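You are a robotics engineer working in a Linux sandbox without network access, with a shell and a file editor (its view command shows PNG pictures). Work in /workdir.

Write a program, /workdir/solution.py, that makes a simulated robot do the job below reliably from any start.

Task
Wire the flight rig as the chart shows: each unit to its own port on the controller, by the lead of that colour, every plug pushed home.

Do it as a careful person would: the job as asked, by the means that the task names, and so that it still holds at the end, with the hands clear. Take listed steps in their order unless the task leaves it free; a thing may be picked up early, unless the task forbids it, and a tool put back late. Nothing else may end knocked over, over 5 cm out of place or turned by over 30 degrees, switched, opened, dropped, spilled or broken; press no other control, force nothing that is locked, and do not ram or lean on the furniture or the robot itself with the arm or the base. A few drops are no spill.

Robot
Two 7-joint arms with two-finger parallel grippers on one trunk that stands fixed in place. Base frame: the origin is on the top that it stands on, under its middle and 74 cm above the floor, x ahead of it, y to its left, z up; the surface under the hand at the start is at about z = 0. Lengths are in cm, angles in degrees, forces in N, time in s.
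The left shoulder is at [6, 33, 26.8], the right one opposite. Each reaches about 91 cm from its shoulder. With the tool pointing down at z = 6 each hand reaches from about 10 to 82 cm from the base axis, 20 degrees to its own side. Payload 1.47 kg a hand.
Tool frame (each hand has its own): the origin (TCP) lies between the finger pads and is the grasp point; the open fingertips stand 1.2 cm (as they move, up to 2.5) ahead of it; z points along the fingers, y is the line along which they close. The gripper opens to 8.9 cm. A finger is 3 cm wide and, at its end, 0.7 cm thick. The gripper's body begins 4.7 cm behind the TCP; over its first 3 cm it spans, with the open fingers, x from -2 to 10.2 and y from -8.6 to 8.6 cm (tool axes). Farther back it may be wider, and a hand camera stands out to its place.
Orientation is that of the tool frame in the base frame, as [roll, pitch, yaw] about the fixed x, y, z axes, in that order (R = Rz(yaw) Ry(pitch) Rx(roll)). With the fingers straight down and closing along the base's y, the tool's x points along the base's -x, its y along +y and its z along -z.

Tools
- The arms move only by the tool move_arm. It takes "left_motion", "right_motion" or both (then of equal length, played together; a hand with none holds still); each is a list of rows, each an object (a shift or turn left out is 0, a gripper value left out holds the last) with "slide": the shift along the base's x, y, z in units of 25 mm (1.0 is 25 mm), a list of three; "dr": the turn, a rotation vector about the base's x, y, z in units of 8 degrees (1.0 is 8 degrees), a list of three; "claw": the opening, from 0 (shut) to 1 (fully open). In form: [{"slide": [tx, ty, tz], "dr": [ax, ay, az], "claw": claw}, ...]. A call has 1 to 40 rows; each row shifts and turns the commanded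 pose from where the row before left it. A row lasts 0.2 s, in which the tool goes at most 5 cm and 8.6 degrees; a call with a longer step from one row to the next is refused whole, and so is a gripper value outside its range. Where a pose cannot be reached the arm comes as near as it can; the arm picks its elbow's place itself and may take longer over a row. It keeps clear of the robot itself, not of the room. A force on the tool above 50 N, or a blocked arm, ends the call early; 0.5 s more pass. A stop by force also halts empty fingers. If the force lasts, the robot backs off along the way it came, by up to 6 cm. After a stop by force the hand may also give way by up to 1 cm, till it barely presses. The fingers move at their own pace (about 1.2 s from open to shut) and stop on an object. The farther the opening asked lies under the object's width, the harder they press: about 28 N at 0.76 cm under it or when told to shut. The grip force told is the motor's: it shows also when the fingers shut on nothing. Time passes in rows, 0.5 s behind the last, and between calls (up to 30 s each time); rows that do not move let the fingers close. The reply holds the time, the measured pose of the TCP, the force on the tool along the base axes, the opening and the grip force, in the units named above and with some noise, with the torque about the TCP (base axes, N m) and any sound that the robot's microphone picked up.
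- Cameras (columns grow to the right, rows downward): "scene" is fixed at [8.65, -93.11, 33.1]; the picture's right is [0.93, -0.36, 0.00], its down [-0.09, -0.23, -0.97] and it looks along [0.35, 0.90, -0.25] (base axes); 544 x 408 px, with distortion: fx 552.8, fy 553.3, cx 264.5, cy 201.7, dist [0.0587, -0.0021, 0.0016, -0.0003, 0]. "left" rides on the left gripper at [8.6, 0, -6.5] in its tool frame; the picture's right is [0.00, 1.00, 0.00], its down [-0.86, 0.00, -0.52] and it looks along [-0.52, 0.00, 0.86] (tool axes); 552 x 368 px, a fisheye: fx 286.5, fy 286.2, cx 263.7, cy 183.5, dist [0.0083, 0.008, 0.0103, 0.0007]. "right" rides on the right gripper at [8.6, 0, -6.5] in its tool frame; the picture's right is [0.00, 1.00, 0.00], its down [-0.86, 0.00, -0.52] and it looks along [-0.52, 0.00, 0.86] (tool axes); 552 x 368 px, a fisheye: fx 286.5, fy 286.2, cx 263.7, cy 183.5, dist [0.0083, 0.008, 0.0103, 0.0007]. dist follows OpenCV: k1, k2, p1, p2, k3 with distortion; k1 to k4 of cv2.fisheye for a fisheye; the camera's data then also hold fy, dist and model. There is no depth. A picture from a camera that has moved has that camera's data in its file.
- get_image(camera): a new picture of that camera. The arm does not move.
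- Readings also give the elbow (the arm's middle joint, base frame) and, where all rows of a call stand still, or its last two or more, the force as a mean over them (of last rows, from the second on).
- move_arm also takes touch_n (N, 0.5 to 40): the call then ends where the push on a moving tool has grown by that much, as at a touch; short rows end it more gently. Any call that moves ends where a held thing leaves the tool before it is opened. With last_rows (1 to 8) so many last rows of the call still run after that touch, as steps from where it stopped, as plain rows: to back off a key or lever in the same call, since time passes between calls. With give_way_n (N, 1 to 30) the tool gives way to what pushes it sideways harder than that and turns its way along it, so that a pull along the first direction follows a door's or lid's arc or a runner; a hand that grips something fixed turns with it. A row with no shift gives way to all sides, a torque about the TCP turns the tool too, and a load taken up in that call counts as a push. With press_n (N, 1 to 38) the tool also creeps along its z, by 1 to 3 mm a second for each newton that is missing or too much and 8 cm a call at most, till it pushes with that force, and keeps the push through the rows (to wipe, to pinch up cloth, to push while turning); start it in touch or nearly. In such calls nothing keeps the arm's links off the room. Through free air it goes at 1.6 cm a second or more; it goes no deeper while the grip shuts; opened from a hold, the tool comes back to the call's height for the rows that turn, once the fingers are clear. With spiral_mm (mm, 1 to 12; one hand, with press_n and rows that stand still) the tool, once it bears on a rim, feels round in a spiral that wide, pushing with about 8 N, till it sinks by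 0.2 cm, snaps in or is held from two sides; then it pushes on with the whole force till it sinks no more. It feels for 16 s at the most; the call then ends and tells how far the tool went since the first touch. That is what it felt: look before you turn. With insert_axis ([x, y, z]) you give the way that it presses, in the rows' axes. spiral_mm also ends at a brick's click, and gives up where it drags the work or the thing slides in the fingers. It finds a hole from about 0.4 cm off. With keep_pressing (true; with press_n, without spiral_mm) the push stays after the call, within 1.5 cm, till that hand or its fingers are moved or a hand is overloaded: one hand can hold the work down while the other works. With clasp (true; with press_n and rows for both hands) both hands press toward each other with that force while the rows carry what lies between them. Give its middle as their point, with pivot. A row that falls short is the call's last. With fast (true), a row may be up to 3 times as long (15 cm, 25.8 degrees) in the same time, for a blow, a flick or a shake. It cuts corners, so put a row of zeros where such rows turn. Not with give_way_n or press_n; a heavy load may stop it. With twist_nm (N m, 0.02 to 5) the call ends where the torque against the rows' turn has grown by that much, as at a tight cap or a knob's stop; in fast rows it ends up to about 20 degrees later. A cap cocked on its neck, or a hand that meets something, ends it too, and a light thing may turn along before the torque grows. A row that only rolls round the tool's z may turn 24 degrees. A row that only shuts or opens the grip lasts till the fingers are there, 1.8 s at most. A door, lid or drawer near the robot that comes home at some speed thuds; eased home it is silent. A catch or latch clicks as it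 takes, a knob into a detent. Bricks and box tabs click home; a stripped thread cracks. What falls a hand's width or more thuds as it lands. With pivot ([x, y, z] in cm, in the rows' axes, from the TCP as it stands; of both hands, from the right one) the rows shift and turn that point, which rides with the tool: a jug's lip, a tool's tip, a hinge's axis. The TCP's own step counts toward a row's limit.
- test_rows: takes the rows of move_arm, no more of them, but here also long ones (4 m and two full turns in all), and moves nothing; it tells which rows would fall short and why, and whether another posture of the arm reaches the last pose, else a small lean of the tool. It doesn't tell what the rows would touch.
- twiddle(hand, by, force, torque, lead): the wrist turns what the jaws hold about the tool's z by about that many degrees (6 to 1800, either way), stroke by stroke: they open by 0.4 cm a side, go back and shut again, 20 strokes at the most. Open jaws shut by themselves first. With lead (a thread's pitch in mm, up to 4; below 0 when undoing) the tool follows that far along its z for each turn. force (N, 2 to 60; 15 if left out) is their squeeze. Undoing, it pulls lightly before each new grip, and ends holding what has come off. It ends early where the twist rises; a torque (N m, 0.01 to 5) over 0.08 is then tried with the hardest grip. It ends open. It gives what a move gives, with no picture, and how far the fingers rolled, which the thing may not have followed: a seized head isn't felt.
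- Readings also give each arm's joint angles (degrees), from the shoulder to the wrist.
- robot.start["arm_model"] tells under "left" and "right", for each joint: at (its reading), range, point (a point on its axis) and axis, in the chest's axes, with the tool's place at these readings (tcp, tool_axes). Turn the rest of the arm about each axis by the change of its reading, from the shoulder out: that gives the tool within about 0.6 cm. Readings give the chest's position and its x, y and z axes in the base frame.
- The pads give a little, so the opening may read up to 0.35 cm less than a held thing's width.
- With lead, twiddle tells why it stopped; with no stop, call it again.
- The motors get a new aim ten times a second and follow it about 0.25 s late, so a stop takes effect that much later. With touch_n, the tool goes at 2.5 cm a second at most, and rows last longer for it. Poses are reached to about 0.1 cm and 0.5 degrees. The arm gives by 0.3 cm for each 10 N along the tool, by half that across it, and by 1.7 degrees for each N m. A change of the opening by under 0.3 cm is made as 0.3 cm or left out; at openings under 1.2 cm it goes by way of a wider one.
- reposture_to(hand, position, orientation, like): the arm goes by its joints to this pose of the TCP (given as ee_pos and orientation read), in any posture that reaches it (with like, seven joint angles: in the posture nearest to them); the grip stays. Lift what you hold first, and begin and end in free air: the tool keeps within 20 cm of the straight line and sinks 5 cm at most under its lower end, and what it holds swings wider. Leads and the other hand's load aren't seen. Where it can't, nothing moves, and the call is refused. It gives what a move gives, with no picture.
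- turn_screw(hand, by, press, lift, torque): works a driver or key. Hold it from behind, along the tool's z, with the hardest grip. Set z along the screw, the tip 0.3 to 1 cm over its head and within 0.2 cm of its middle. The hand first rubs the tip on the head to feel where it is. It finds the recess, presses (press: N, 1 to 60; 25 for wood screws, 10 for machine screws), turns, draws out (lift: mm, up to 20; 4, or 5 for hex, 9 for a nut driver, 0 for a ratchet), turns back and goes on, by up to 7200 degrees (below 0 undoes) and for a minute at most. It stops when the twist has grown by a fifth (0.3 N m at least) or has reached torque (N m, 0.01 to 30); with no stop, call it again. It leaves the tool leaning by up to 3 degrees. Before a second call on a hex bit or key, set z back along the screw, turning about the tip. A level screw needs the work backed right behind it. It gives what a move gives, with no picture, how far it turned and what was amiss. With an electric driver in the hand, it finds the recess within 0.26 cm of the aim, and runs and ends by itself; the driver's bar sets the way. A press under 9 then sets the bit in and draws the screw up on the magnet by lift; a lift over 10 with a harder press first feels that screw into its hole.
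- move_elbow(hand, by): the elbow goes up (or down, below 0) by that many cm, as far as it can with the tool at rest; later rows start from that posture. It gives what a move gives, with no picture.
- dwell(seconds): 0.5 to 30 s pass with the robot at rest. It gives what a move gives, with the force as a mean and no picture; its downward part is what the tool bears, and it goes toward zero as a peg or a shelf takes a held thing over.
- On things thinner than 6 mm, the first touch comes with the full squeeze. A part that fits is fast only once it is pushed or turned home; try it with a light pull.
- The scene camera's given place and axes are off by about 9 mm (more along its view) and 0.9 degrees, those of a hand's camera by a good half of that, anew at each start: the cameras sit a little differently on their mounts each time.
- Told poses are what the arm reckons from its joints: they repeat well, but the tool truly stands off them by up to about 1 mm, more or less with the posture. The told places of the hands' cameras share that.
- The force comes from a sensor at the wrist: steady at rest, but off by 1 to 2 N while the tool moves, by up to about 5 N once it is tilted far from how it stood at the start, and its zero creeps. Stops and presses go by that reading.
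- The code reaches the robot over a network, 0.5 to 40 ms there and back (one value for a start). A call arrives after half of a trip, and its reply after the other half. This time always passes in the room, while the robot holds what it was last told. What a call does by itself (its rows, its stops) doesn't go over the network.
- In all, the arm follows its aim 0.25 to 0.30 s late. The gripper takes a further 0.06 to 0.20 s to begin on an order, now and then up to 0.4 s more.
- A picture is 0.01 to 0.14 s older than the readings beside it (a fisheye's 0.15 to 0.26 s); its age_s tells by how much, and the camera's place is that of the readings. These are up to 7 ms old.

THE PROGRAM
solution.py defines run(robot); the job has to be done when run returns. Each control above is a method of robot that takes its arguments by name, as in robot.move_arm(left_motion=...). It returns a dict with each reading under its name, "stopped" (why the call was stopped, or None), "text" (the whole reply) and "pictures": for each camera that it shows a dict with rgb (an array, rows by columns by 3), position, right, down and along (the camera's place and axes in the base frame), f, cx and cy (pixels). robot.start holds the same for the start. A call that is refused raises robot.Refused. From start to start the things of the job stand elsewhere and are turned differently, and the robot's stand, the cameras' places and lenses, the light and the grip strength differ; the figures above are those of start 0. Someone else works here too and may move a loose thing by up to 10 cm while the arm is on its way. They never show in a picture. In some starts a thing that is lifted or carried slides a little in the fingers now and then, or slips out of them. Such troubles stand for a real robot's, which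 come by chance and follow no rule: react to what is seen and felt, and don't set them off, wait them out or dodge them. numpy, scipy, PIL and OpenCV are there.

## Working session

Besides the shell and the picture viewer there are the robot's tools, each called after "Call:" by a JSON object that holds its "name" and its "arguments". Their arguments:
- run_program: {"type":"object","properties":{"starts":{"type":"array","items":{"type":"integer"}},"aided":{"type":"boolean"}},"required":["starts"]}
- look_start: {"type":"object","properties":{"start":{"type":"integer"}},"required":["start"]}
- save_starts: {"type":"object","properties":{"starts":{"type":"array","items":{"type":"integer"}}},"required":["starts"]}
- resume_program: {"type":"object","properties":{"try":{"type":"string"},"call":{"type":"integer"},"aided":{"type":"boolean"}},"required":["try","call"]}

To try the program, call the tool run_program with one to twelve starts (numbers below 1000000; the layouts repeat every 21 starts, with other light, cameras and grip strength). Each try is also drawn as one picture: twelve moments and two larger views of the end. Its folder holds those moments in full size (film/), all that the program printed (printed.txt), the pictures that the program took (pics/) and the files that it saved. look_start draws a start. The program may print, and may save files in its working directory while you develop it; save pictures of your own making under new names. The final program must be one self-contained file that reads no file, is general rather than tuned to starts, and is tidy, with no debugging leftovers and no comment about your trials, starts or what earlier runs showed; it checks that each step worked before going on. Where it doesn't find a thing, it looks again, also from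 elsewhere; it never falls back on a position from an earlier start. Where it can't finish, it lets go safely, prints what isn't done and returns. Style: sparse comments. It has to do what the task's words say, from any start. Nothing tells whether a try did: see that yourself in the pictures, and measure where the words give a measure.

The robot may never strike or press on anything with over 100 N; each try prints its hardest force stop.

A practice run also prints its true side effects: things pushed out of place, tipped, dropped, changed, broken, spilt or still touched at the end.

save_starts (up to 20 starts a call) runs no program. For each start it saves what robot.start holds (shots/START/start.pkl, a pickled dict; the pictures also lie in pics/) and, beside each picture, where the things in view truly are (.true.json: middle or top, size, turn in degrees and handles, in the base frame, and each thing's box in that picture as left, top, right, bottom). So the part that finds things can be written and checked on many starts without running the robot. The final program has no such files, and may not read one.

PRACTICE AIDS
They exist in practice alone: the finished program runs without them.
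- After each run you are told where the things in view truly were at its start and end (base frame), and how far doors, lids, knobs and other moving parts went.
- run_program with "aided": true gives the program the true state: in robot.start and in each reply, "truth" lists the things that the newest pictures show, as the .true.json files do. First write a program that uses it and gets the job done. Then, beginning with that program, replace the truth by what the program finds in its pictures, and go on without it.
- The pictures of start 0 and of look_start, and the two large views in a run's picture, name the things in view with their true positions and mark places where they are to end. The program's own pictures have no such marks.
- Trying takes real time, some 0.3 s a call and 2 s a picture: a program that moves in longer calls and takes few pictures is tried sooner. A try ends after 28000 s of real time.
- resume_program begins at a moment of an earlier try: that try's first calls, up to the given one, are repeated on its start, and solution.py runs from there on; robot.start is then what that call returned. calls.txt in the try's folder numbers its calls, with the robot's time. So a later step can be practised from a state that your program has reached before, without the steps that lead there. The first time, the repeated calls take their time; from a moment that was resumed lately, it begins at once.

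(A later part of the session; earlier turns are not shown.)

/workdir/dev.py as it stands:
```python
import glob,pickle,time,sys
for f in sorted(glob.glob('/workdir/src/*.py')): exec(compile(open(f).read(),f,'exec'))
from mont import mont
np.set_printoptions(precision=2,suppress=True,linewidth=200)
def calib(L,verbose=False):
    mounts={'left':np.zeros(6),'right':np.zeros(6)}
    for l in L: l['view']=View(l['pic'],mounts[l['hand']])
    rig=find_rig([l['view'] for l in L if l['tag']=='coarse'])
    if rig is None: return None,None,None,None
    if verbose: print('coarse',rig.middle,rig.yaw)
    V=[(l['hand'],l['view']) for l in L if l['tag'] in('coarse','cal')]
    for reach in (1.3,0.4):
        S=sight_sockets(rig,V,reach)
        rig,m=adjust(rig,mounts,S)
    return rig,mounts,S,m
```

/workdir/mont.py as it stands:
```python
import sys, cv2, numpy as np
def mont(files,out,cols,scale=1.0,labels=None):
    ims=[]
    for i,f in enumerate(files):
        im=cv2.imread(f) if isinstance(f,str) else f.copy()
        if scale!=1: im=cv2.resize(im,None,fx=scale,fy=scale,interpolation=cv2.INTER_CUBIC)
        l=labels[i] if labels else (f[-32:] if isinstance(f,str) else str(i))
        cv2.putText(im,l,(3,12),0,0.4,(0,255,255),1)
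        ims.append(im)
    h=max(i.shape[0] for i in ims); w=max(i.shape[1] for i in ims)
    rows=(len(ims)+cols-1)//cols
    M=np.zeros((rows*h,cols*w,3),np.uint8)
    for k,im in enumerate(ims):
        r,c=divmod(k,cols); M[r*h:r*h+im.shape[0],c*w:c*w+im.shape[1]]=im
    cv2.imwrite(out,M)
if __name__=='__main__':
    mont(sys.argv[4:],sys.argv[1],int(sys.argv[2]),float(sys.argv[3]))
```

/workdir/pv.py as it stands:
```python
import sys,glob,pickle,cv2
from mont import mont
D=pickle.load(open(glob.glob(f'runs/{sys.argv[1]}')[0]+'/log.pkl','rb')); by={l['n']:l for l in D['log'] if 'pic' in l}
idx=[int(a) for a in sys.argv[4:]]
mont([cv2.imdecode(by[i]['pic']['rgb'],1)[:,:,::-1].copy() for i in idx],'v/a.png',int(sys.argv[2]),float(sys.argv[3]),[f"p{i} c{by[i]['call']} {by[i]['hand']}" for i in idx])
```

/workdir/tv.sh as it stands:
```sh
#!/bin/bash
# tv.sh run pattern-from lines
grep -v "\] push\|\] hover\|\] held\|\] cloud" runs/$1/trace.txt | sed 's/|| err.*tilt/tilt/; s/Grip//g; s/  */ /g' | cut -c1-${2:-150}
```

Call:
{"name": "run_program", "arguments": {"starts": [76,97,118,26,33,80,81,82,83,85], "aided": true}}

```text
start 76: the program ran to its end; ended at 3327 s after 2122 calls; force stops 0; side effects: none; picture: runs/028_start76/film.png
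truly, at the start (base frame, cm): red rig lead middle [17.9, 17.9, 0.2]; red plug middle [26.4, 27.6, 0.7], turned -66.0 degrees; red plug middle [30.8, 17.5, 0.7], turned -66.0 degrees; yellow rig lead middle [18.8, -1.8, 0.3]; yellow plug middle [27.3, 8.3, 0.7], turned -65.0 degrees; yellow plug middle [32.0, -1.9, 0.7], turned -65.0 degrees; blue rig lead middle [24.9, -6.4, 0.3]; blue plug middle [31.4, -17.4, 0.6], turned -125.0 degrees; blue plug middle [37.8, -8.4, 0.6], turned -125.0 degrees; green rig lead middle [26.1, -34.5, 0.3]; green plug middle [39.2, -34.1, 0.7], turned -64.0 degrees; green plug middle [34.3, -24.3, 0.7], turned -63.0 degrees; orange rig lead middle [28.2, -44.4, 0.3]; orange plug middle [38.7, -52.3, 0.7], turned -103.0 degrees; orange plug middle [41.1, -41.6, 0.7], turned -102.0 degrees; wiring chart middle [63.8, -17.8, 13.3], turned -92.0 degrees
truly, at the end (base frame, cm): red rig lead middle [31.5, 7.5, 2.1]; red plug middle [42.6, 16.5, 4.5], turned -90.0 degrees; red plug middle [42.6, -1.2, 4.5], turned -90.0 degrees; yellow rig lead middle [31.7, -1.6, 2.2]; yellow plug middle [42.8, 6.5, 4.5], turned -90.0 degrees; yellow plug middle [42.8, -5.0, 4.5], turned -90.0 degrees; blue rig lead middle [31.5, -15.3, 2.0]; blue plug middle [42.6, -23.5, 4.5], turned -90.0 degrees; blue plug middle [42.6, -8.8, 4.5], turned -90.0 degrees; green rig lead middle [32.6, -22.2, 2.6]; green plug middle [42.8, -32.0, 4.5], turned -90.0 degrees; green plug middle [42.8, -12.6, 4.5], turned -90.0 degrees; orange rig lead middle [30.0, -32.9, 2.2]; orange plug middle [42.8, -40.5, 4.5], turned -90.0 degrees; orange plug middle [22.7, -31.9, 0.8], turned -101.0 degrees; wiring chart middle [63.8, -17.8, 13.3], turned -92.0 degrees
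Not done: no plug is home in ELEV
the right hand didn't get there: stopped in row 13 ( | TESTDROP | TESTHALF 1.21 | no plug sits in elevator | TESTDROP | the orange plug lay on its side | TESTDROP | the orange plug lay on its side | something is in the way of the right hand's fingers | the orange plug lay on its side | something is in the way of the right hand's
asides 0, pops 0, tugs 13, slides 4, home 9, setbacks 41, calls 2122, pics 413, cpu 137, wall 3286

start 97: the program ran to its end; ended at 2294 s after 1438 calls; force stops 0; side effects: none; picture: runs/028_start97/film.png
truly, at the start (base frame, cm): red rig lead middle [17.9, 17.9, 0.2]; red plug middle [26.4, 27.6, 0.7], turned -66.0 degrees; red plug middle [30.8, 17.5, 0.7], turned -66.0 degrees; yellow rig lead middle [18.8, -1.8, 0.3]; yellow plug middle [27.3, 8.3, 0.7], turned -65.0 degrees; yellow plug middle [32.0, -1.9, 0.7], turned -65.0 degrees; blue rig lead middle [24.9, -6.4, 0.3]; blue plug middle [31.4, -17.4, 0.6], turned -125.0 degrees; blue plug middle [37.8, -8.4, 0.6], turned -125.0 degrees; green rig lead middle [26.1, -34.5, 0.3]; green plug middle [39.2, -34.1, 0.7], turned -64.0 degrees; green plug middle [34.3, -24.3, 0.7], turned -63.0 degrees; orange rig lead middle [28.2, -44.4, 0.3]; orange plug middle [38.7, -52.3, 0.7], turned -103.0 degrees; orange plug middle [41.1, -41.6, 0.7], turned -102.0 degrees; wiring chart middle [63.8, -17.8, 13.3], turned -92.0 degrees
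truly, at the end (base frame, cm): red rig lead middle [31.5, 7.5, 2.2]; red plug middle [42.6, 16.5, 4.5], turned -90.0 degrees; red plug middle [42.6, -1.2, 4.5], turned -90.0 degrees; yellow rig lead middle [31.8, -1.6, 2.1]; yellow plug middle [42.8, 6.5, 4.5], turned -90.0 degrees; yellow plug middle [42.8, -5.0, 4.5], turned -90.0 degrees; blue rig lead middle [32.4, -17.0, 3.8]; blue plug middle [42.6, -23.5, 4.5], turned -90.0 degrees; blue plug middle [42.5, -8.7, 4.5], turned -94.0 degrees; green rig lead middle [33.4, -22.8, 3.5]; green plug middle [42.6, -31.9, 4.5], turned 88.0 degrees; green plug middle [42.8, -12.6, 4.5], turned -90.0 degrees; orange rig lead middle [32.8, -26.7, 4.3]; orange plug middle [42.8, -40.5, 4.5], turned -90.0 degrees; orange plug middle [42.8, -16.4, 4.5], turned -90.0 degrees; wiring chart middle [63.8, -17.8, 13.3], turned -92.0 degrees
All ten plugs are home.
TESTHALF 0.74 | no plug sits in aileron | TESTDROP | TESTDROP | TESTDROP | no plug sits in airspeed | the blue plug isn't where it was | no room to take hold of the blue lead | the fingers missed the yellow lead | no room to take hold of the yellow lead | the fingers missed the blue lead | no room to take hold of the yellow lead
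asides 0, pops 1, tugs 14, slides 4, home 10, setbacks 32, calls 1438, pics 297, cpu 104, wall 2629

start 118: the program ran to its end; ended at 1420 s after 923 calls; force stops 0; side effects: none; picture: runs/028_start118/film.png
truly, at the start (base frame, cm): red rig lead middle [17.9, 17.9, 0.2]; red plug middle [26.4, 27.6, 0.7], turned -66.0 degrees; red plug middle [30.8, 17.5, 0.7], turned -66.0 degrees; yellow rig lead middle [18.8, -1.8, 0.3]; yellow plug middle [27.3, 8.3, 0.7], turned -65.0 degrees; yellow plug middle [32.0, -1.9, 0.7], turned -65.0 degrees; blue rig lead middle [24.9, -6.4, 0.3]; blue plug middle [31.4, -17.4, 0.6], turned -125.0 degrees; blue plug middle [37.8, -8.4, 0.6], turned -125.0 degrees; green rig lead middle [26.1, -34.5, 0.3]; green plug middle [39.2, -34.1, 0.7], turned -64.0 degrees; green plug middle [34.3, -24.3, 0.7], turned -63.0 degrees; orange rig lead middle [28.2, -44.4, 0.3]; orange plug middle [38.7, -52.3, 0.7], turned -103.0 degrees; orange plug middle [41.1, -41.6, 0.7], turned -102.0 degrees; wiring chart middle [63.8, -17.8, 13.3], turned -92.0 degrees
truly, at the end (base frame, cm): red rig lead middle [31.5, 7.5, 2.2]; red plug middle [42.6, 16.5, 4.5], turned -90.0 degrees; red plug middle [42.6, -1.2, 4.5], turned -90.0 degrees; yellow rig lead middle [31.4, -0.3, 2.0]; yellow plug middle [42.8, 6.5, 4.5], turned -90.0 degrees; yellow plug middle [42.8, -5.0, 4.5], turned -91.0 degrees; blue rig lead middle [31.9, -14.0, 2.0]; blue plug middle [42.6, -23.5, 4.5], turned -90.0 degrees; blue plug middle [42.6, -8.8, 4.5], turned -90.0 degrees; green rig lead middle [33.7, -20.8, 2.6]; green plug middle [42.8, -31.9, 4.5], turned -92.0 degrees; green plug middle [42.7, -12.6, 4.5], turned -89.0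 degrees; orange rig lead middle [33.5, -29.2, 2.9]; orange plug middle [42.8, -40.5, 4.5], turned -90.0 degrees; orange plug middle [42.8, -16.4, 4.5], turned -90.0 degrees; wiring chart middle [63.8, -17.8, 13.3], turned -92.0 degrees
All ten plugs are home.
TESTHALF 0.76 | no plug sits in AIL | the blue plug has slipped | TESTDROP | the yellow plug isn't where it was
asides 0, pops 0, tugs 4, slides 3, home 10, setbacks 8, calls 923, pics 178, cpu 56, wall 1714

start 26: the program ran to its end; ended at 1115 s after 729 calls; force stops 0; side effects: none; picture: runs/028_start26/film.png
truly, at the start (base frame, cm): red rig lead middle [30.6, 44.6, 0.2]; red plug middle [43.3, 47.2, 0.7], turned -104.0 degrees; red plug middle [40.7, 36.5, 0.7], turned -104.0 degrees; yellow rig lead middle [26.8, 15.6, 0.3]; yellow plug middle [39.7, 18.5, 0.7], turned -102.0 degrees; yellow plug middle [37.3, 7.7, 0.7], turned -102.0 degrees; blue rig lead middle [22.1, 12.0, 0.2]; blue plug middle [30.6, 2.3, 0.6], turned -114.0 degrees; blue plug middle [35.0, 12.3, 0.6], turned -113.0 degrees; green rig lead middle [25.7, -13.4, 0.4]; green plug middle [38.0, -15.0, 0.7], turned -68.0 degrees; green plug middle [35.9, -4.4, 0.7], turned -68.0 degrees; orange rig lead middle [25.8, -23.8, 0.2]; orange plug middle [35.4, -32.8, 0.7], turned -109.0 degrees; orange plug middle [38.8, -22.3, 0.7], turned -109.0 degrees; wiring chart middle [65.3, -1.9, 13.3], turned -89.0 degrees
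truly, at the end (base frame, cm): red rig lead middle [31.5, 27.6, 2.2]; red plug middle [42.6, 36.5, 4.5], turned -90.0 degrees; red plug middle [42.6, 18.8, 4.5], turned -90.0 degrees; yellow rig lead middle [31.2, 20.9, 2.1]; yellow plug middle [42.8, 26.5, 4.5], turned -90.0 degrees; yellow plug middle [42.9, 15.0, 4.5], turned -90.0 degrees; blue rig lead middle [31.4, 3.9, 2.1]; blue plug middle [42.6, -3.5, 4.5], turned -90.0 degrees; blue plug middle [42.6, 11.2, 4.5], turned -90.0 degrees; green rig lead middle [32.0, -4.0, 2.3]; green plug middle [42.8, -12.0, 4.5], turned -90.0 degrees; green plug middle [42.8, 7.4, 4.5], turned -90.0 degrees; orange rig lead middle [32.5, -7.3, 2.6]; orange plug middle [42.8, -20.5, 4.5], turned -90.0 degrees; orange plug middle [42.8, 3.6, 4.5], turned -90.0 degrees
All ten plugs are home.
TESTHALF 0.66 | no plug sits in airspeed | TESTDROP | TESTDROP
asides 0, pops 0, tugs 2, slides 3, home 10, setbacks 5, calls 729, pics 143, cpu 44, wall 1416

start 33: the program ran to its end; ended at 1086 s after 706 calls; force stops 0; side effects: none; picture: runs/028_start33/film.png
truly, at the start (base frame, cm): red rig lead middle [29.2, 35.7, 0.2]; red plug middle [39.9, 43.0, 0.7], turned -81.0 degrees; red plug middle [41.6, 32.1, 0.7], turned -81.0 degrees; yellow rig lead middle [15.2, 13.9, 0.2]; yellow plug middle [28.0, 16.8, 0.7], turned -102.0 degrees; yellow plug middle [25.7, 6.0, 0.7], turned -103.0 degrees; blue rig lead middle [29.1, 3.8, 0.2]; blue plug middle [41.4, -0.2, 0.6], turned -83.0 degrees; blue plug middle [40.1, 10.7, 0.6], turned -83.0 degrees; green rig lead middle [24.1, -4.8, 0.3]; green plug middle [37.1, -6.5, 0.7], turned -73.0 degrees; green plug middle [33.7, 3.9, 0.7], turned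 -72.0 degrees; orange rig lead middle [14.6, -13.2, 0.3]; orange plug middle [23.0, -23.0, 0.7], turned -117.0 degrees; orange plug middle [27.8, -13.5, 0.7], turned -111.0 degrees; wiring chart middle [65.3, 0.6, 13.3], turned -96.0 degrees
truly, at the end (base frame, cm): red rig lead middle [31.5, 22.7, 2.2]; red plug middle [42.6, 31.5, 4.5], turned -90.0 degrees; red plug middle [42.6, 13.8, 4.5], turned -90.0 degrees; yellow rig lead middle [31.2, 16.0, 2.2]; yellow plug middle [42.9, 21.5, 4.5], turned -90.0 degrees; yellow plug middle [42.8, 10.0, 4.5], turned -90.0 degrees; blue rig lead middle [31.4, -0.7, 2.1]; blue plug middle [42.6, -8.5, 4.5], turned -90.0 degrees; blue plug middle [42.6, 6.2, 4.5], turned -90.0 degrees; green rig lead middle [31.7, -7.4, 2.1]; green plug middle [42.8, -17.0, 4.5], turned -90.0 degrees; green plug middle [42.8, 2.4, 4.5], turned -90.0 degrees; orange rig lead middle [32.3, -13.5, 2.4]; orange plug middle [42.8, -25.5, 4.5], turned -90.0 degrees; orange plug middle [42.8, -1.4, 4.6], turned -90.0 degrees
All ten plugs are home.
TESTDROP | TESTDROP | TESTDROP
asides 1, pops 0, tugs 1, slides 2, home 10, setbacks 4, calls 706, pics 136, cpu 46, wall 1310

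start 80: the program ran to its end; ended at 1285 s after 845 calls; force stops 0; side effects: none; picture: runs/028_start80/film.png
truly, at the start (base frame, cm): red rig lead middle [18.3, 5.6, 0.3]; red plug middle [24.4, 17.3, 0.7], turned -49.0 degrees; red plug middle [31.0, 7.8, 0.7], turned -54.0 degrees; yellow rig lead middle [24.3, 8.6, 0.5]; yellow plug middle [35.9, 13.5, 0.6], turned -94.0 degrees; yellow plug middle [36.3, 1.1, 0.6], turned -105.0 degrees; blue rig lead middle [27.0, -17.3, 0.2]; blue plug middle [40.1, -18.1, 0.6], turned -69.0 degrees; blue plug middle [35.8, -8.0, 0.6], turned -68.0 degrees; green rig lead middle [27.9, -20.7, 0.3]; green plug middle [40.6, -23.4, 0.7], turned -79.0 degrees; green plug middle [38.4, -12.7, 0.7], turned -77.0 degrees; orange rig lead middle [26.3, -38.1, 0.2]; orange plug middle [38.7, -42.6, 0.7], turned -85.0 degrees; orange plug middle [37.7, -31.6, 0.7], turned -85.0 degrees; wiring chart middle [66.4, -19.3, 13.3], turned -92.0 degrees
truly, at the end (base frame, cm): red rig lead middle [31.5, 7.5, 2.2]; red plug middle [42.6, 16.5, 4.5], turned -90.0 degrees; red plug middle [42.6, -1.2, 4.5], turned -90.0 degrees; yellow rig lead middle [31.2, 1.0, 2.1]; yellow plug middle [42.9, 6.5, 4.5], turned -90.0 degrees; yellow plug middle [42.8, -5.0, 4.5], turned -90.0 degrees; blue rig lead middle [31.3, -16.2, 2.1]; blue plug middle [42.6, -23.5, 4.5], turned -90.0 degrees; blue plug middle [42.6, -8.8, 4.5], turned -90.0 degrees; green rig lead middle [31.7, -22.1, 2.1]; green plug middle [42.8, -32.0, 4.4], turned -90.0 degrees; green plug middle [42.8, -12.6, 4.5], turned -90.0 degrees; orange rig lead middle [32.4, -28.5, 2.3]; orange plug middle [42.8, -40.5, 4.5], turned -90.0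 degrees; orange plug middle [42.8, -16.4, 4.5], turned -90.0 degrees; wiring chart middle [66.4, -19.3, 13.3], turned -92.0 degrees
All ten plugs are home.
TESTDROP | TESTDROP | TESTDROP | TESTHALF 0.84 | no plug sits in AIL | the red plug was pushed away
asides 1, pops 0, tugs 2, slides 2, home 10, setbacks 7, calls 845, pics 162, cpu 60, wall 1625

start 81: the program ran to its end; ended at 2290 s after 1571 calls; force stops 0; side effects: none; picture: runs/028_start81/film.png
truly, at the start (base frame, cm): red rig lead middle [28.3, 29.5, 0.2]; red plug middle [38.3, 37.8, 0.7], turned -75.0 degrees; red plug middle [41.1, 27.1, 0.7], turned -75.0 degrees; yellow rig lead middle [19.2, -2.1, 0.3]; yellow plug middle [28.1, 7.5, 0.6], turned -67.0 degrees; yellow plug middle [32.3, -2.6, 0.7], turned -67.0 degrees; blue rig lead middle [23.8, 5.9, 0.2]; blue plug middle [36.7, 4.3, 0.6], turned -72.0 degrees; blue plug middle [33.3, 14.7, 0.6], turned -72.0 degrees; green rig lead middle [23.5, -15.8, 0.2]; green plug middle [31.5, -26.2, 0.7], turned -118.0 degrees; green plug middle [36.6, -16.4, 0.7], turned -118.0 degrees; orange rig lead middle [29.4, -43.3, 0.2]; orange plug middle [42.0, -47.0, 0.7], turned -81.0 degrees; orange plug middle [40.3, -36.1, 0.7], turned -82.0 degrees; wiring chart middle [64.5, -1.8, 13.3], turned -92.0 degrees
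truly, at the end (base frame, cm): red rig lead middle [31.7, 16.9, 2.0]; red plug middle [42.6, 26.5, 4.5], turned -90.0 degrees; red plug middle [42.6, 8.8, 4.4], turned -91.0 degrees; yellow rig lead middle [32.2, 7.2, 2.1]; yellow plug middle [42.9, 16.5, 4.5], turned -90.0 degrees; yellow plug middle [42.9, 5.0, 4.5], turned -90.0 degrees; blue rig lead middle [31.5, -0.3, 1.9]; blue plug middle [42.6, -13.5, 4.5], turned -90.0 degrees; blue plug middle [39.7, 8.3, 0.9], turned -103.0 degrees; green rig lead middle [31.8, -12.3, 2.0]; green plug middle [42.8, -22.0, 4.5], turned -90.0 degrees; green plug middle [42.8, -2.6, 4.5], turned -90.0 degrees; orange rig lead middle [32.3, -18.3, 2.3]; orange plug middle [42.8, -30.5, 4.4], turned -90.0 degrees; orange plug middle [42.8, -6.4, 4.5], turned -90.0 degrees
Not done: no plug is home in AIR
TESTDROP | TESTDROP | TESTDROP | no room to take hold of the blue lead | TESTHALF 0.67 | no room to take hold of the blue lead | no room to take hold of the blue lead | no room to take hold of the blue lead | no room to take hold of the blue lead | the fingers missed the blue lead | no room to take hold of the blue lead | no roo
asides 0, pops 0, tugs 3, slides 3, home 9, setbacks 67, calls 1571, pics 381, cpu 121, wall 2528

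start 82: the program ran to its end; ended at 1003 s after 665 calls; force stops 0; side effects: none; picture: runs/028_start82/film.png
truly, at the start (base frame, cm): red rig lead middle [23.5, 29.3, 0.3]; red plug middle [36.1, 26.9, 0.7], turned -124.0 degrees; red plug middle [29.8, 17.8, 0.7], turned -126.0 degrees; yellow rig lead middle [25.2, 17.4, 0.2]; yellow plug middle [38.0, 20.0, 0.7], turned -105.0 degrees; yellow plug middle [35.4, 9.3, 0.7], turned -104.0 degrees; blue rig lead middle [28.6, -1.9, 0.3]; blue plug middle [40.6, -7.1, 0.6], turned -92.0 degrees; blue plug middle [40.1, 3.5, 0.6], turned -84.0 degrees; green rig lead middle [26.6, -13.2, 0.2]; green plug middle [35.9, -22.5, 0.7], turned -114.0 degrees; green plug middle [39.3, -13.3, 0.7], turned -111.0 degrees; orange rig lead middle [26.6, -36.3, 0.2]; orange plug middle [37.2, -43.9, 0.7], turned -101.0 degrees; orange plug middle [39.3, -33.1, 0.7], turned -101.0 degrees; wiring chart middle [64.4, 0.4, 13.3], turned -93.0 degrees
truly, at the end (base frame, cm): red rig lead middle [31.5, 17.8, 2.2]; red plug middle [42.6, 26.5, 4.5], turned -90.0 degrees; red plug middle [42.6, 8.8, 4.5], turned -90.0 degrees; yellow rig lead middle [31.2, 10.3, 2.1]; yellow plug middle [42.8, 16.5, 4.5], turned -90.0 degrees; yellow plug middle [42.8, 5.0, 4.5], turned -90.0 degrees; blue rig lead middle [31.3, -6.2, 2.1]; blue plug middle [42.6, -13.5, 4.5], turned -90.0 degrees; blue plug middle [42.6, 1.2, 4.5], turned -90.0 degrees; green rig lead middle [31.7, -12.5, 2.2]; green plug middle [42.8, -22.0, 4.5], turned -90.0 degrees; green plug middle [42.8, -2.6, 4.5], turned -90.0 degrees; orange rig lead middle [32.3, -18.5, 2.3]; orange plug middle [42.8, -30.5, 4.5], turned -90.0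 degrees; orange plug middle [42.8, -6.4, 4.5], turned -90.0 degrees
All ten plugs are home.
TESTDROP | TESTDROP | TESTDROP
asides 1, pops 0, tugs 0, slides 1, home 10, setbacks 3, calls 665, pics 127, cpu 42, wall 1177

start 83: the program ran to its end; ended at 1490 s after 940 calls; force stops 0; side effects: none; picture: runs/028_start83/film.png
truly, at the start (base frame, cm): red rig lead middle [33.0, 41.2, 0.2]; red plug middle [45.7, 38.4, 0.7], turned -127.0 degrees; red plug middle [39.0, 29.7, 0.7], turned -127.0 degrees; yellow rig lead middle [23.2, 11.5, 0.3]; yellow plug middle [33.7, 19.3, 0.7], turned -77.0 degrees; yellow plug middle [36.1, 8.6, 0.7], turned -80.0 degrees; blue rig lead middle [25.6, 5.8, 0.2]; blue plug middle [38.0, 2.4, 0.6], turned -80.0 degrees; blue plug middle [36.1, 13.3, 0.6], turned -80.0 degrees; green rig lead middle [16.4, -17.3, 0.2]; green plug middle [28.1, -23.2, 0.7], turned -92.0 degrees; green plug middle [28.5, -12.2, 0.7], turned -92.0 degrees; orange rig lead middle [24.6, -36.7, 0.2]; orange plug middle [34.4, -45.4, 0.7], turned -107.0 degrees; orange plug middle [37.6, -34.9, 0.7], turned -107.0 degrees; wiring chart middle [64.5, -7.5, 13.3], turned -93.0 degrees
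truly, at the end (base frame, cm): red rig lead middle [31.9, 15.7, 2.5]; red plug middle [42.6, 26.5, 4.5], turned -90.0 degrees; red plug middle [42.6, 8.8, 4.4], turned -89.0 degrees; yellow rig lead middle [31.7, 11.0, 1.7]; yellow plug middle [42.9, 16.5, 4.5], turned -90.0 degrees; yellow plug middle [42.8, 5.0, 4.5], turned -89.0 degrees; blue rig lead middle [31.2, -6.5, 2.2]; blue plug middle [42.5, -13.5, 4.5], turned -91.0 degrees; blue plug middle [42.6, 1.2, 4.5], turned -90.0 degrees; green rig lead middle [31.7, -12.2, 2.1]; green plug middle [42.8, -22.0, 4.5], turned -91.0 degrees; green plug middle [42.8, -2.6, 4.5], turned -90.0 degrees; orange rig lead middle [32.3, -18.4, 2.4]; orange plug middle [42.8, -30.5, 4.5], turned -90.0 degrees; orange plug middle [42.8, -6.4, 4.5], turned -90.0 degrees; wiring chart middle [64.5, -7.5, 13.3], turned -93.0 degrees
All ten plugs are home.
TESTHALF 0.92 | no plug sits in airspeed | TESTDROP | TESTDROP | TESTDROP | no room to take hold of the blue lead
asides 0, pops 0, tugs 5, slides 5, home 10, setbacks 11, calls 940, pics 183, cpu 57, wall 1809

start 85: the program ran to its end; ended at 1354 s after 872 calls; force stops 0; side effects: none; picture: runs/028_start85/film.png
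truly, at the start (base frame, cm): red rig lead middle [28.2, 40.1, 0.2]; red plug middle [40.9, 37.4, 0.7], turned -127.0 degrees; red plug middle [34.2, 28.6, 0.7], turned -127.0 degrees; yellow rig lead middle [18.5, 10.5, 0.2]; yellow plug middle [29.9, 17.4, 0.7], turned -82.0 degrees; yellow plug middle [30.8, 6.6, 0.7], turned -83.0 degrees; blue rig lead middle [38.2, 4.5, 0.5]; blue plug middle [39.3, -6.7, 0.6], turned -102.0 degrees; blue plug middle [41.6, 4.0, 0.6], turned -102.0 degrees; green rig lead middle [18.7, -1.8, 0.2]; green plug middle [28.3, -11.3, 0.7], turned -118.0 degrees; green plug middle [31.0, -1.3, 0.7], turned -115.0 degrees; orange rig lead middle [28.0, -25.3, 0.2]; orange plug middle [40.1, -30.4, 0.7], turned -88.0 degrees; orange plug middle [39.7, -19.4, 0.7], turned -88.0 degrees; wiring chart middle [66.2, -5.9, 13.3], turned -93.0 degrees
truly, at the end (base frame, cm): red rig lead middle [31.5, 17.4, 2.2]; red plug middle [42.6, 26.5, 4.5], turned -90.0 degrees; red plug middle [42.6, 8.8, 4.5], turned -90.0 degrees; yellow rig lead middle [31.2, 10.9, 2.1]; yellow plug middle [42.9, 16.5, 4.5], turned -90.0 degrees; yellow plug middle [42.8, 5.0, 4.5], turned -90.0 degrees; blue rig lead middle [37.6, -1.1, 3.7]; blue plug middle [42.6, -13.5, 4.5], turned -90.0 degrees; blue plug middle [42.6, 1.2, 4.5], turned -90.0 degrees; green rig lead middle [31.7, -12.4, 2.3]; green plug middle [42.8, -22.0, 4.5], turned -90.0 degrees; green plug middle [42.8, -2.6, 4.5], turned -90.0 degrees; orange rig lead middle [32.4, -18.4, 2.0]; orange plug middle [42.8, -30.5, 4.5], turned -90.0 degrees; orange plug middle [42.8, -6.4, 4.5], turned -90.0 degrees; wiring chart middle [66.2, -5.9, 13.3], turned -93.0 degrees
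All ten plugs are home.
TESTDROP | TESTHALF 0.98 | no plug sits in elevator | TESTDROP | TESTDROP
asides 2, pops 0, tugs 3, slides 3, home 10, setbacks 7, calls 872, pics 171, cpu 61, wall 1614
```

```bash
cd /workdir; grep -n "aileron\|green" runs/028_start97/trace.txt | grep -v "order" | sed 's/  */ /g' | cut -c1-150 | head -24
```

```text
2:[c69 p19] chart ['red', 'yellow', 'blue', 'green', 'orange']
4:[c90 p27] survey green [ 39.18 -34.13 0.69] 26.35 0.66 0.79 0.86 || err [ 0.16 0.05 -0. ] yaw 0 tilt 90
5:[c90 p27] plan aileron Grip([ 38.74 -34.35 2.66] 26 2.6) Grip([ 38.74 -34.35 2.66] 26 2.6) 0.00 
10:[c110 p30] seat aileron 0.00 -3.32 0.14 || err [ 1.71 -0.3 3.9 ] yaw -33 tilt 90
11:[c112 p31] seat aileron 0.16 15.23 0.01 || err [ 1.9 -0.06 3.9 ] yaw -15 tilt 90
12:[c114 p32] seat aileron 0.22 -10.68 0.02 || err [ 1.94 -0.52 3.9 ] yaw -41 tilt 90
13:[c114 p32] setback no plug sits in aileron
140:[c459 p95] survey green [ 34.93 -19.75 0.69] -2.20 2.06 -5.30 0.81 || err [ 0.23 0.05 -0. ] yaw -0 tilt 90
145:[c488 p100] survey green [ 32.13 -13.91 0.65] 20.59 0.37 2.72 0.86 || err [ 0.22 0.06 -0.05] yaw 1 tilt 90
187:[c576 p115] survey green [ 41.91 -23.67 0.78] -25.10 -1.87 -1.22 0.82 || err [ 0.29 0.15 -0.02] yaw -6 tilt 90
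188:[c576 p115] plan aileron None None 
205:[c609 p121] seat aileron 0.21 12.63 0.00 || err [ 6.63 -1.76 3.9 ] yaw -115 tilt 90
208:[c634 p129] survey green [ 36.58 -29.64 0.61] -50.72 -2.29 6.30 0.86 || err [ 0.21 0.11 -0.1 ] yaw -179 tilt 90
209:[c636 p129] plan aileron None None 
213:[c672 p137] survey green [ 35.17 -25.24 0.64] -48.79 -1.50 6.76 0.88 || err [ 0.3 0.01 -0.07] yaw -179 tilt 90
214:[c674 p137] plan aileron Grip([ 32.8 -25.57 3.99] -49 0.0) Grip([ 34.31 -24.26 2.97] -49 2.6) 5.56 
234:[c710 p141] seat aileron 0.06 -0.66 0.92 || err [0.16 0.05 0.1 ] yaw 179 tilt 90
249:[c733 p149] seat aileron 0.06 -0.17 0.88 || err [0.16 0.07 0.1 ] yaw 180 tilt 90
408:[c1435 p297] seat aileron -0.09 -2.49 0.88 || err [0.21 0.07 0.1 ] yaw 180 tilt 89
```

```bash
cd /workdir; ./tv.sh 028_start76 150 | grep -v "\] seat\|\] order" | awk '/on its side/ && !f {f=NR} {a[NR]=$0} END {for(i=f-8;i<f+42;i++) print a[i]}'
```

```text
[c641 p125] grip 1.61 28.00 [ 0.04 -0.04 0.07]
[c646 p125] DROP elevator 0.67 [ 39.2 -40.19 10.82]
[c646 p125] setback TESTDROP
[c674 p133] survey orange [ 38.76 -17.73 1.19] 25.05 -15.00 7.85 0.88 tilt 76
[c676 p133] plan ELEV ([ 38.32 -17.93 3.33] 25 2.6) ([ 38.32 -17.93 3.33] 25 2.6) 0.00 
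[c684 p134] grip 1.33 27.60 [ 0.05 -0.03 -0.06]
[c687 p134] STOP stopped in row 13 (right hand): the force on the tool changed by as much as was asked; the (array([ 33.04, -17.91, 3.31]), [0.2, 0.1,
[c690 p134] STOP stopped in row 13 (right hand): the force on the tool changed by as much as was asked; the (array([ 37.93, -17.83, 3.5 ]), [-0.3, -0.
[c691 p134] setback the orange plug lay on its side
[c720 p142] survey orange [ 41.09 -40.1 0.54] -22.82 0.99 -0.13 0.91 tilt 90
[c721 p142] plan elevator None None 
[c721 p142] tug ([ 39.21 -39.33 2.66] -23 2.3) ([ 39.21 -39.33 2.66] -23 2.3) [-4.61 1.93 -0. ]
[c727 p142] tug width 1.61
[c757 p150] survey orange [ 36.58 -38.15 0.57] -22.05 1.06 -1.15 0.91 tilt 90
[c759 p150] plan elevator ([ 36.09 -37.96 2.66] -22 2.6) ([ 36.09 -37.96 2.66] -22 2.6) 0.00 
[c766 p151] grip 1.61 27.80 [-0.02 0.03 -0.02]
[c771 p151] DROP elevator 0.79 [ 38.86 -39.87 10.78]
[c771 p151] setback TESTDROP
[c799 p159] survey orange [ 38.12 -17.46 0.87] 26.96 -6.42 6.28 0.82 tilt 83
[c801 p159] plan ELEV None None 
[c801 p159] tug ([ 37.67 -17.69 2.94] 27 2.3) ([ 37.67 -17.69 2.94] 27 2.3) [-5.99 0.32 -0. ]
[c807 p159] tug width 1.33
[c837 p167] survey orange [ 32.03 -16.39 0.9 ] 66.28 -7.87 -7.57 0.84 tilt 82
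[c839 p167] plan ELEV None None 
[c839 p167] tug ([ 31.7 -18.4 4.34] 66 0.0) ([ 31.24 -18.2 3.19] 66 2.3) [-9.32 -3.63 -0. ]
[c851 p167] tug width 1.33
[c889 p176] survey orange [ 22.36 -21.79 0.71] 134.48 -2.14 6.67 0.82 tilt 90
[c891 p176] plan ELEV ([ 22.01 -21.44 2.66] 134 2.6) ([ 22.72 -22.15 2.66] 134 2.6) 0.00 
[c903 p178] slid [-0.11 0.02 0. ] 1.04 0.84 tilt 90
[c904 p178] grip 1.33 27.80 [0.05 0. 0.03]
[c913 p178] setback the orange plug lay on its side
[c945 p187] survey orange [ 40.43 -37.51 0.61] -13.70 0.89 -1.32 0.91 tilt 90
[c947 p187] plan elevator ([ 39.55 -37.3 2.66] -14 2.6) ([ 39.55 -37.3 2.66] -14 2.6) 0.00 
[c954 p188] grip 1.61 28.10 [-0.01 -0.05 -0.06]
[c1008 p198] survey orange [ 22.13 -21.74 0.66] 123.59 -2.38 6.77 0.83 tilt 90
[c1010 p198] plan ELEV ([ 21.16 -22.96 3.99] 123 0.0) ([ 22.42 -22.15 2.66] 123 2.6) 5.26 
[c1020 p199] STOP stopped in row 2 (right hand): the force on the tool changed by as much as was asked; the (array([ 22.34, -22.1 , 4.01]), [-1.6, 0.1
[c1020 p199] setback something is in the way of the right hand's fingers
[c1055 p208] survey orange [ 23.55 -20.21 0.67] 109.38 -2.70 2.88 0.80 tilt 90
[c1057 p208] plan ELEV None None 
[c1057 p208] tug ([ 25.16 -21.76 4.09] 109 0.0) ([ 24.22 -22.1 2.66] 109 2.3) [-1.11 -5.9 -0. ]
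[c1066 p208] tug width 1.33
[c1102 p217] survey orange [ 21.88 -26.85 0.68] 150.37 -1.29 -2.71 0.82 tilt 90
[c1104 p217] plan ELEV ([ 21.82 -27.97 3.99] 150 0.0) ([ 22.31 -27.1 2.66] 150 2.6) 0.00 
[c1110 p218] STOP stopped in row 11 (right hand): the force on the tool changed by as much as was asked; the (array([ 21.73, -27.98, 4.03]), [-0.3, -0
[c1114 p219] slid [0.02 0.66 0. ] -1.58 0.86 tilt 90
[c1115 p219] grip 1.29 28.10 [-0.04 0.04 0. ]
[c1124 p219] setback the orange plug lay on its side
[c1159 p228] survey orange [ 21.91 -26.73 0.68] 145.34 -1.55 -0.90 0.83 tilt 90
[c1161 p228] plan ELEV ([ 21.74 -27.84 3.99] 145 0.0) ([ 22.31 -27.02 2.66] 145 2.6) 0.00 
```

```bash
cd /workdir; sed -n 215,234p runs/028_start97/trace.txt | cut -c1-110 | tail -9; python3 pv.py 028_start76 3 1.0 133 167 176 198 217 413
```

```text
[c698 p140] push 0.50 [-3.9   0.01 -1.6 ] [ 1.15 -0.05 -0.07] False
[c699 p140] push 0.43 [-6.4   0.01  1.7 ] [ 1.22 -0.04 -0.06] False
[c700 p140] push 0.41 [-7.8  -1.09  0.9 ] [ 1.27 -0.03 -0.05] False
[c701 p140] push 0.37 [-9.7   0.22  0.5 ] [ 1.3  -0.03 -0.06] False
[c702 p140] push 0.33 [-11.8    0.22   1.5 ] [ 1.34 -0.02 -0.04] False
[c703 p140] push 0.31 [-12.    -0.18   0.7 ] [ 1.34 -0.05 -0.07] False
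[c704 p140] push 0.24 [-15.1   -1.17   0.4 ] [ 1.42 -0.02 -0.07] False
[c705 p140] push -0.14 [-7.9   0.21 -2.7 ] [ 1.78 -0.06 -0.08] True
[c710 p141] seat aileron 0.06 -0.66 0.92 || err [0.16 0.05 0.1 ] yaw 179 tilt 90
```

View /workdir/v/a.png

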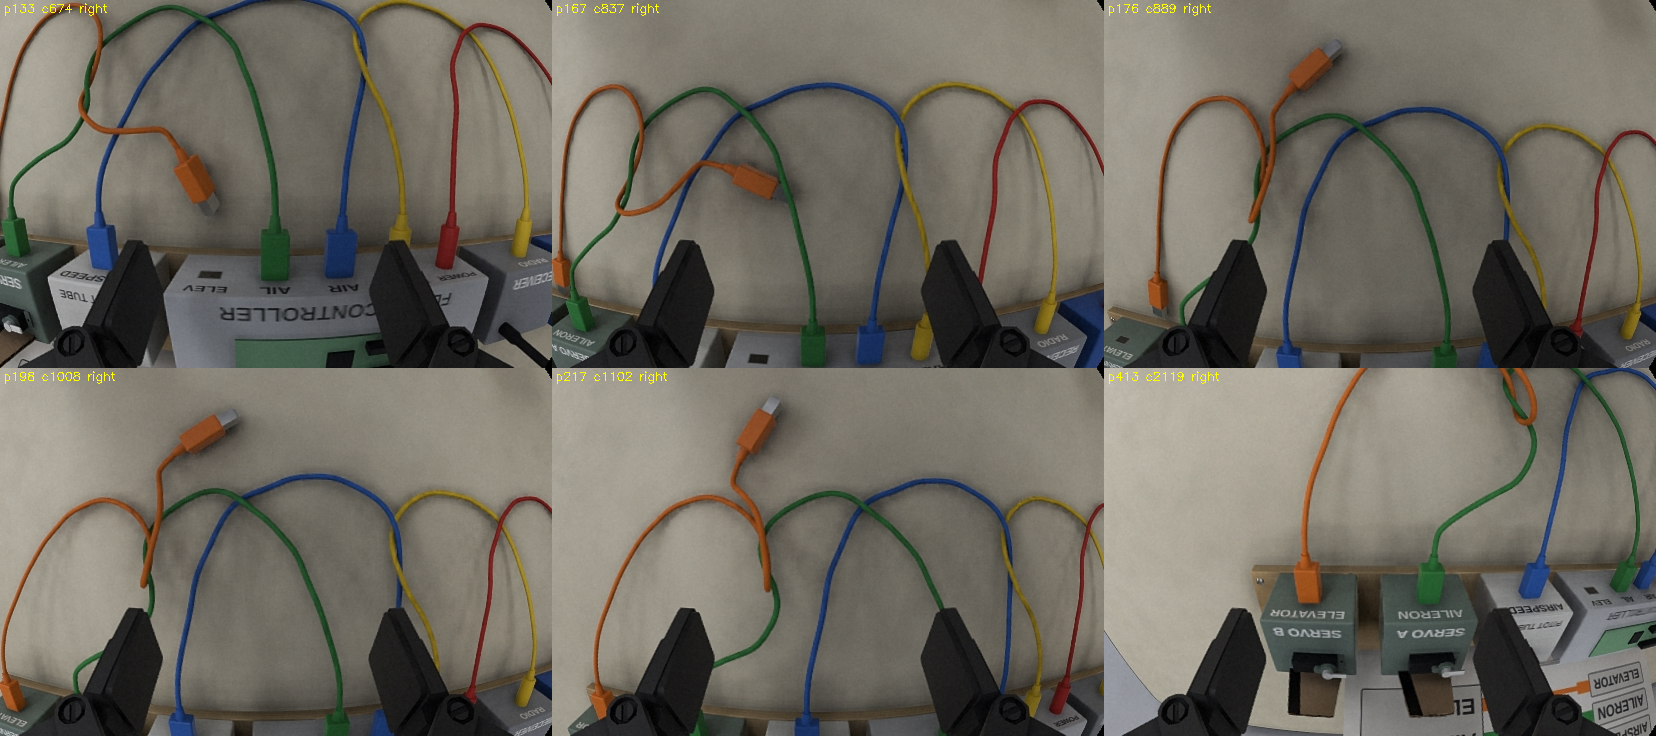

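```bash
cd /workdir; ./tv.sh 028_start81 150 | grep -v "\] seat\|\] order" | awk '/no room/ && !f {f=NR} {a[NR]=$0} END {for(i=f-12;i<f+32;i++) print a[i]}'; cat cv.py
```

```text
[c348 p70] grip 1.29 26.70 [-0. -0.03 0.04]
[c390 p77] survey blue [33.29 14.81 0.59] 27.15 1.40 1.15 0.89 tilt 90
[c390 p77] plan AIR ([32.85 14.58 2.66] 27 2.7) ([32.85 14.58 2.66] 27 2.7) 0.00 
[c398 p78] grip 1.68 26.80 [0.01 0.03 0.02]
[c403 p78] DROP AIR 0.66 [37.57 5.84 10.77]
[c403 p78] setback TESTDROP
[c419 p83] survey yellow [28.48 9.83 0.78] 36.97 1.38 0.00 0.86 tilt 90
[c419 p83] plan receiver ([30.66 11.45 2.66] 37 2.0) ([28.27 9.65 2.66] 37 2.0) 0.00 
[c430 p85] slid [ 0.01 -0.11 0. ] 2.92 0.92 tilt 90
[c431 p85] grip 1.29 27.00 [0.02 0.05 0.02]
[c471 p91] survey blue [38.61 7.4 1. ] -27.80 -24.44 1.23 0.90 tilt 68
[c471 p91] plan AIR None None 
[c471 p91] setback no room to take hold of the blue lead
[c488 p96] survey blue [39.37 -6.14 0.62] -15.85 -4.27 -4.27 0.90 tilt 86
[c488 p96] plan airspeed None None 
[c488 p96] tug ([34.44 -5.55 3.99] -23 0.0) ([34.84 -4.64 2.61] -23 1.3) [-4.82 -3.58 -0. ]
[c498 p96] tug width 0.27
[c528 p104] survey blue [ 32.93 -11.31 0.54] -60.64 -3.61 5.06 0.91 tilt 86
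[c530 p104] plan airspeed ([ 33.16 -11.75 2.66] -62 2.7) ([ 32.69 -10.87 2.66] -62 2.7) 0.00 
[c541 p106] slid [ 0.02 -0.05 0. ] 0.12 0.93 tilt 86
[c542 p106] grip 1.72 27.30 [-0.05 0.01 -0.06]
[c578 p113] survey orange [ 40.12 -35.99 0.65] 8.59 0.71 0.07 0.91 tilt 90
[c578 p113] plan ELEV ([ 39.63 -36.07 2.66] 9 2.6) ([ 39.63 -36.07 2.66] 9 2.6) 0.00 
[c586 p114] grip 1.60 26.90 [-0.06 -0.06 0. ]
[c593 p115] STOP stopped in row 7 (right hand): the force on the tool changed by as much as was asked; the (array([41.26, -6.41, 6.55]), [3.8, 1.6, 0.
[c593 p115] setback TESTHALF 0.67
[c609 p119] grip 1.60 27.00 [-0.02 -0.07 -0.02]
[c646 p129] survey orange [ 39.09 -37.88 0.56] -58.05 -0.49 2.98 0.91 tilt 90
[c646 p129] plan elevator None None 
[c646 p129] tug ([ 37.1 -34.64 2.61] -60 1.3) ([ 37.1 -34.64 2.61] -60 1.3) [-2. 3.47 -0. ]
[c653 p129] tug width 0.31
[c671 p134] survey orange [ 37.08 -34.41 0.51] -59.32 -0.45 1.14 0.91 tilt 90
[c671 p134] plan elevator ([ 37.65 -33.48 3.99] -60 0.0) ([ 36.79 -33.98 2.66] -60 2.6) 0.00 
[c682 p136] slid [ 0.01 -0.03 0. ] -0.67 0.93 tilt 90
[c683 p136] grip 1.60 26.80 [ 0.01 -0.02 -0.05]
[c732 p145] survey blue [39.11 6.8 1.05] -23.21 -26.13 -4.67 0.89 tilt 65
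[c734 p145] plan AIR None None 
[c734 p145] setback no room to take hold of the blue lead
[c760 p153] survey blue [39.08 6.81 1.06] -23.03 -26.12 -3.73 0.90 tilt 65
[c762 p153] plan AIR None None 
[c762 p153] setback no room to take hold of the blue lead
[c788 p161] survey blue [39.09 6.81 1.06] -23.00 -26.79 -2.51 0.89 tilt 65
[c790 p161] plan AIR None None 
[c790 p161] setback no room to take hold of the blue lead
"""cv.py run n...: survey picture with the cloud drawn on it"""
from dev import *
def load(run):
    D=pickle.load(open(glob.glob(f'runs/{run}')[0]+'/log.pkl','rb'))
    D['views']={}
    for l in D['log']:
        if 'pic' in l:
            p=dict(l['pic']); p['rgb']=cv2.imdecode(p['rgb'],1); l['view']=D['views'][l['n']]=View(p,D['mounts'][l['hand']])
    D['R']=Rig(*D['rig']); D['by']={l['n']:l for l in D['log'] if 'pic' in l}
    return D
KINDS=dict(red=BARREL,yellow=JACK,blue=FLAT,green=BLOCK,orange=BLOCK)
def draw(D,n):
    l=[l for l in D['log'] if 'cloud' in l and l['pics']==n][0]
    (c,at,ax),course,obs=l['cloud']; plug=Plug(c,KINDS[c],at,ax); obs=obs.astype(float)
    v=D['views'][n]; u0=v.project(plug.middle).astype(int); R=80
    pad=cv2.copyMakeBorder(v.rgb[:,:,::-1],R,R,R,R,0)
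    a=cv2.resize(pad[u0[1]:u0[1]+2*R,u0[0]:u0[0]+2*R],(280,280),interpolation=cv2.INTER_CUBIC)
    b=np.full((280,280,3),255,np.uint8); f=lambda p:tuple(np.round((np.array(p)-plug.middle)[[1,0]]*20+140).astype(int).tolist())
    for p in obs[np.argsort(obs[:,2])]:
        col=cv2.applyColorMap(np.uint8([[min(255,p[2]*70)]]),cv2.COLORMAP_JET)[0,0].tolist(); cv2.circle(b,f(p),2,col,-1)
    for p in course: cv2.circle(b,f(p),2,(255,0,255),-1)
    for p in plug.parts()[0]: cv2.circle(b,f(p),1,(0,0,0),-1)
    g=body_grip(plug); h=g.opening/2+0.8
    cv2.polylines(b,[np.array([f(g.at+frame(g.yaw)@[x,y,0]) for x,y in ((1.2,h),(1.2,-h),(-1.2,-h),(-1.2,h))])],True,(0,0,0))
    return np.hstack([a,b])
if __name__=='__main__':
    ims=[];lab=[]
    for a in sys.argv[1:]:
        run,ns=a.split(':'); D=load(run)
        for n in ns.split(','): ims.append(draw(D,int(n))); lab.append(f'{run} p{n}')
    mont(ims,'v/a.png',2,1.0,lab)
```

```bash
cd /workdir; python3 pv.py 028_start81 3 1.0 142 143 145 146 148 381; cp v/a.png v/b.png; python3 cv.py 028_start81:145,153; python3 - <<'E'
import cv2,numpy as np
a=cv2.imread('/workdir/v/b.png'); b=cv2.imread('/workdir/v/a.png')
b=cv2.copyMakeBorder(b,0,0,0,a.shape[1]-b.shape[1],0)
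cv2.imwrite('/workdir/v/a.png',np.vstack([a,b]))
E
```

```text
(no output)
```

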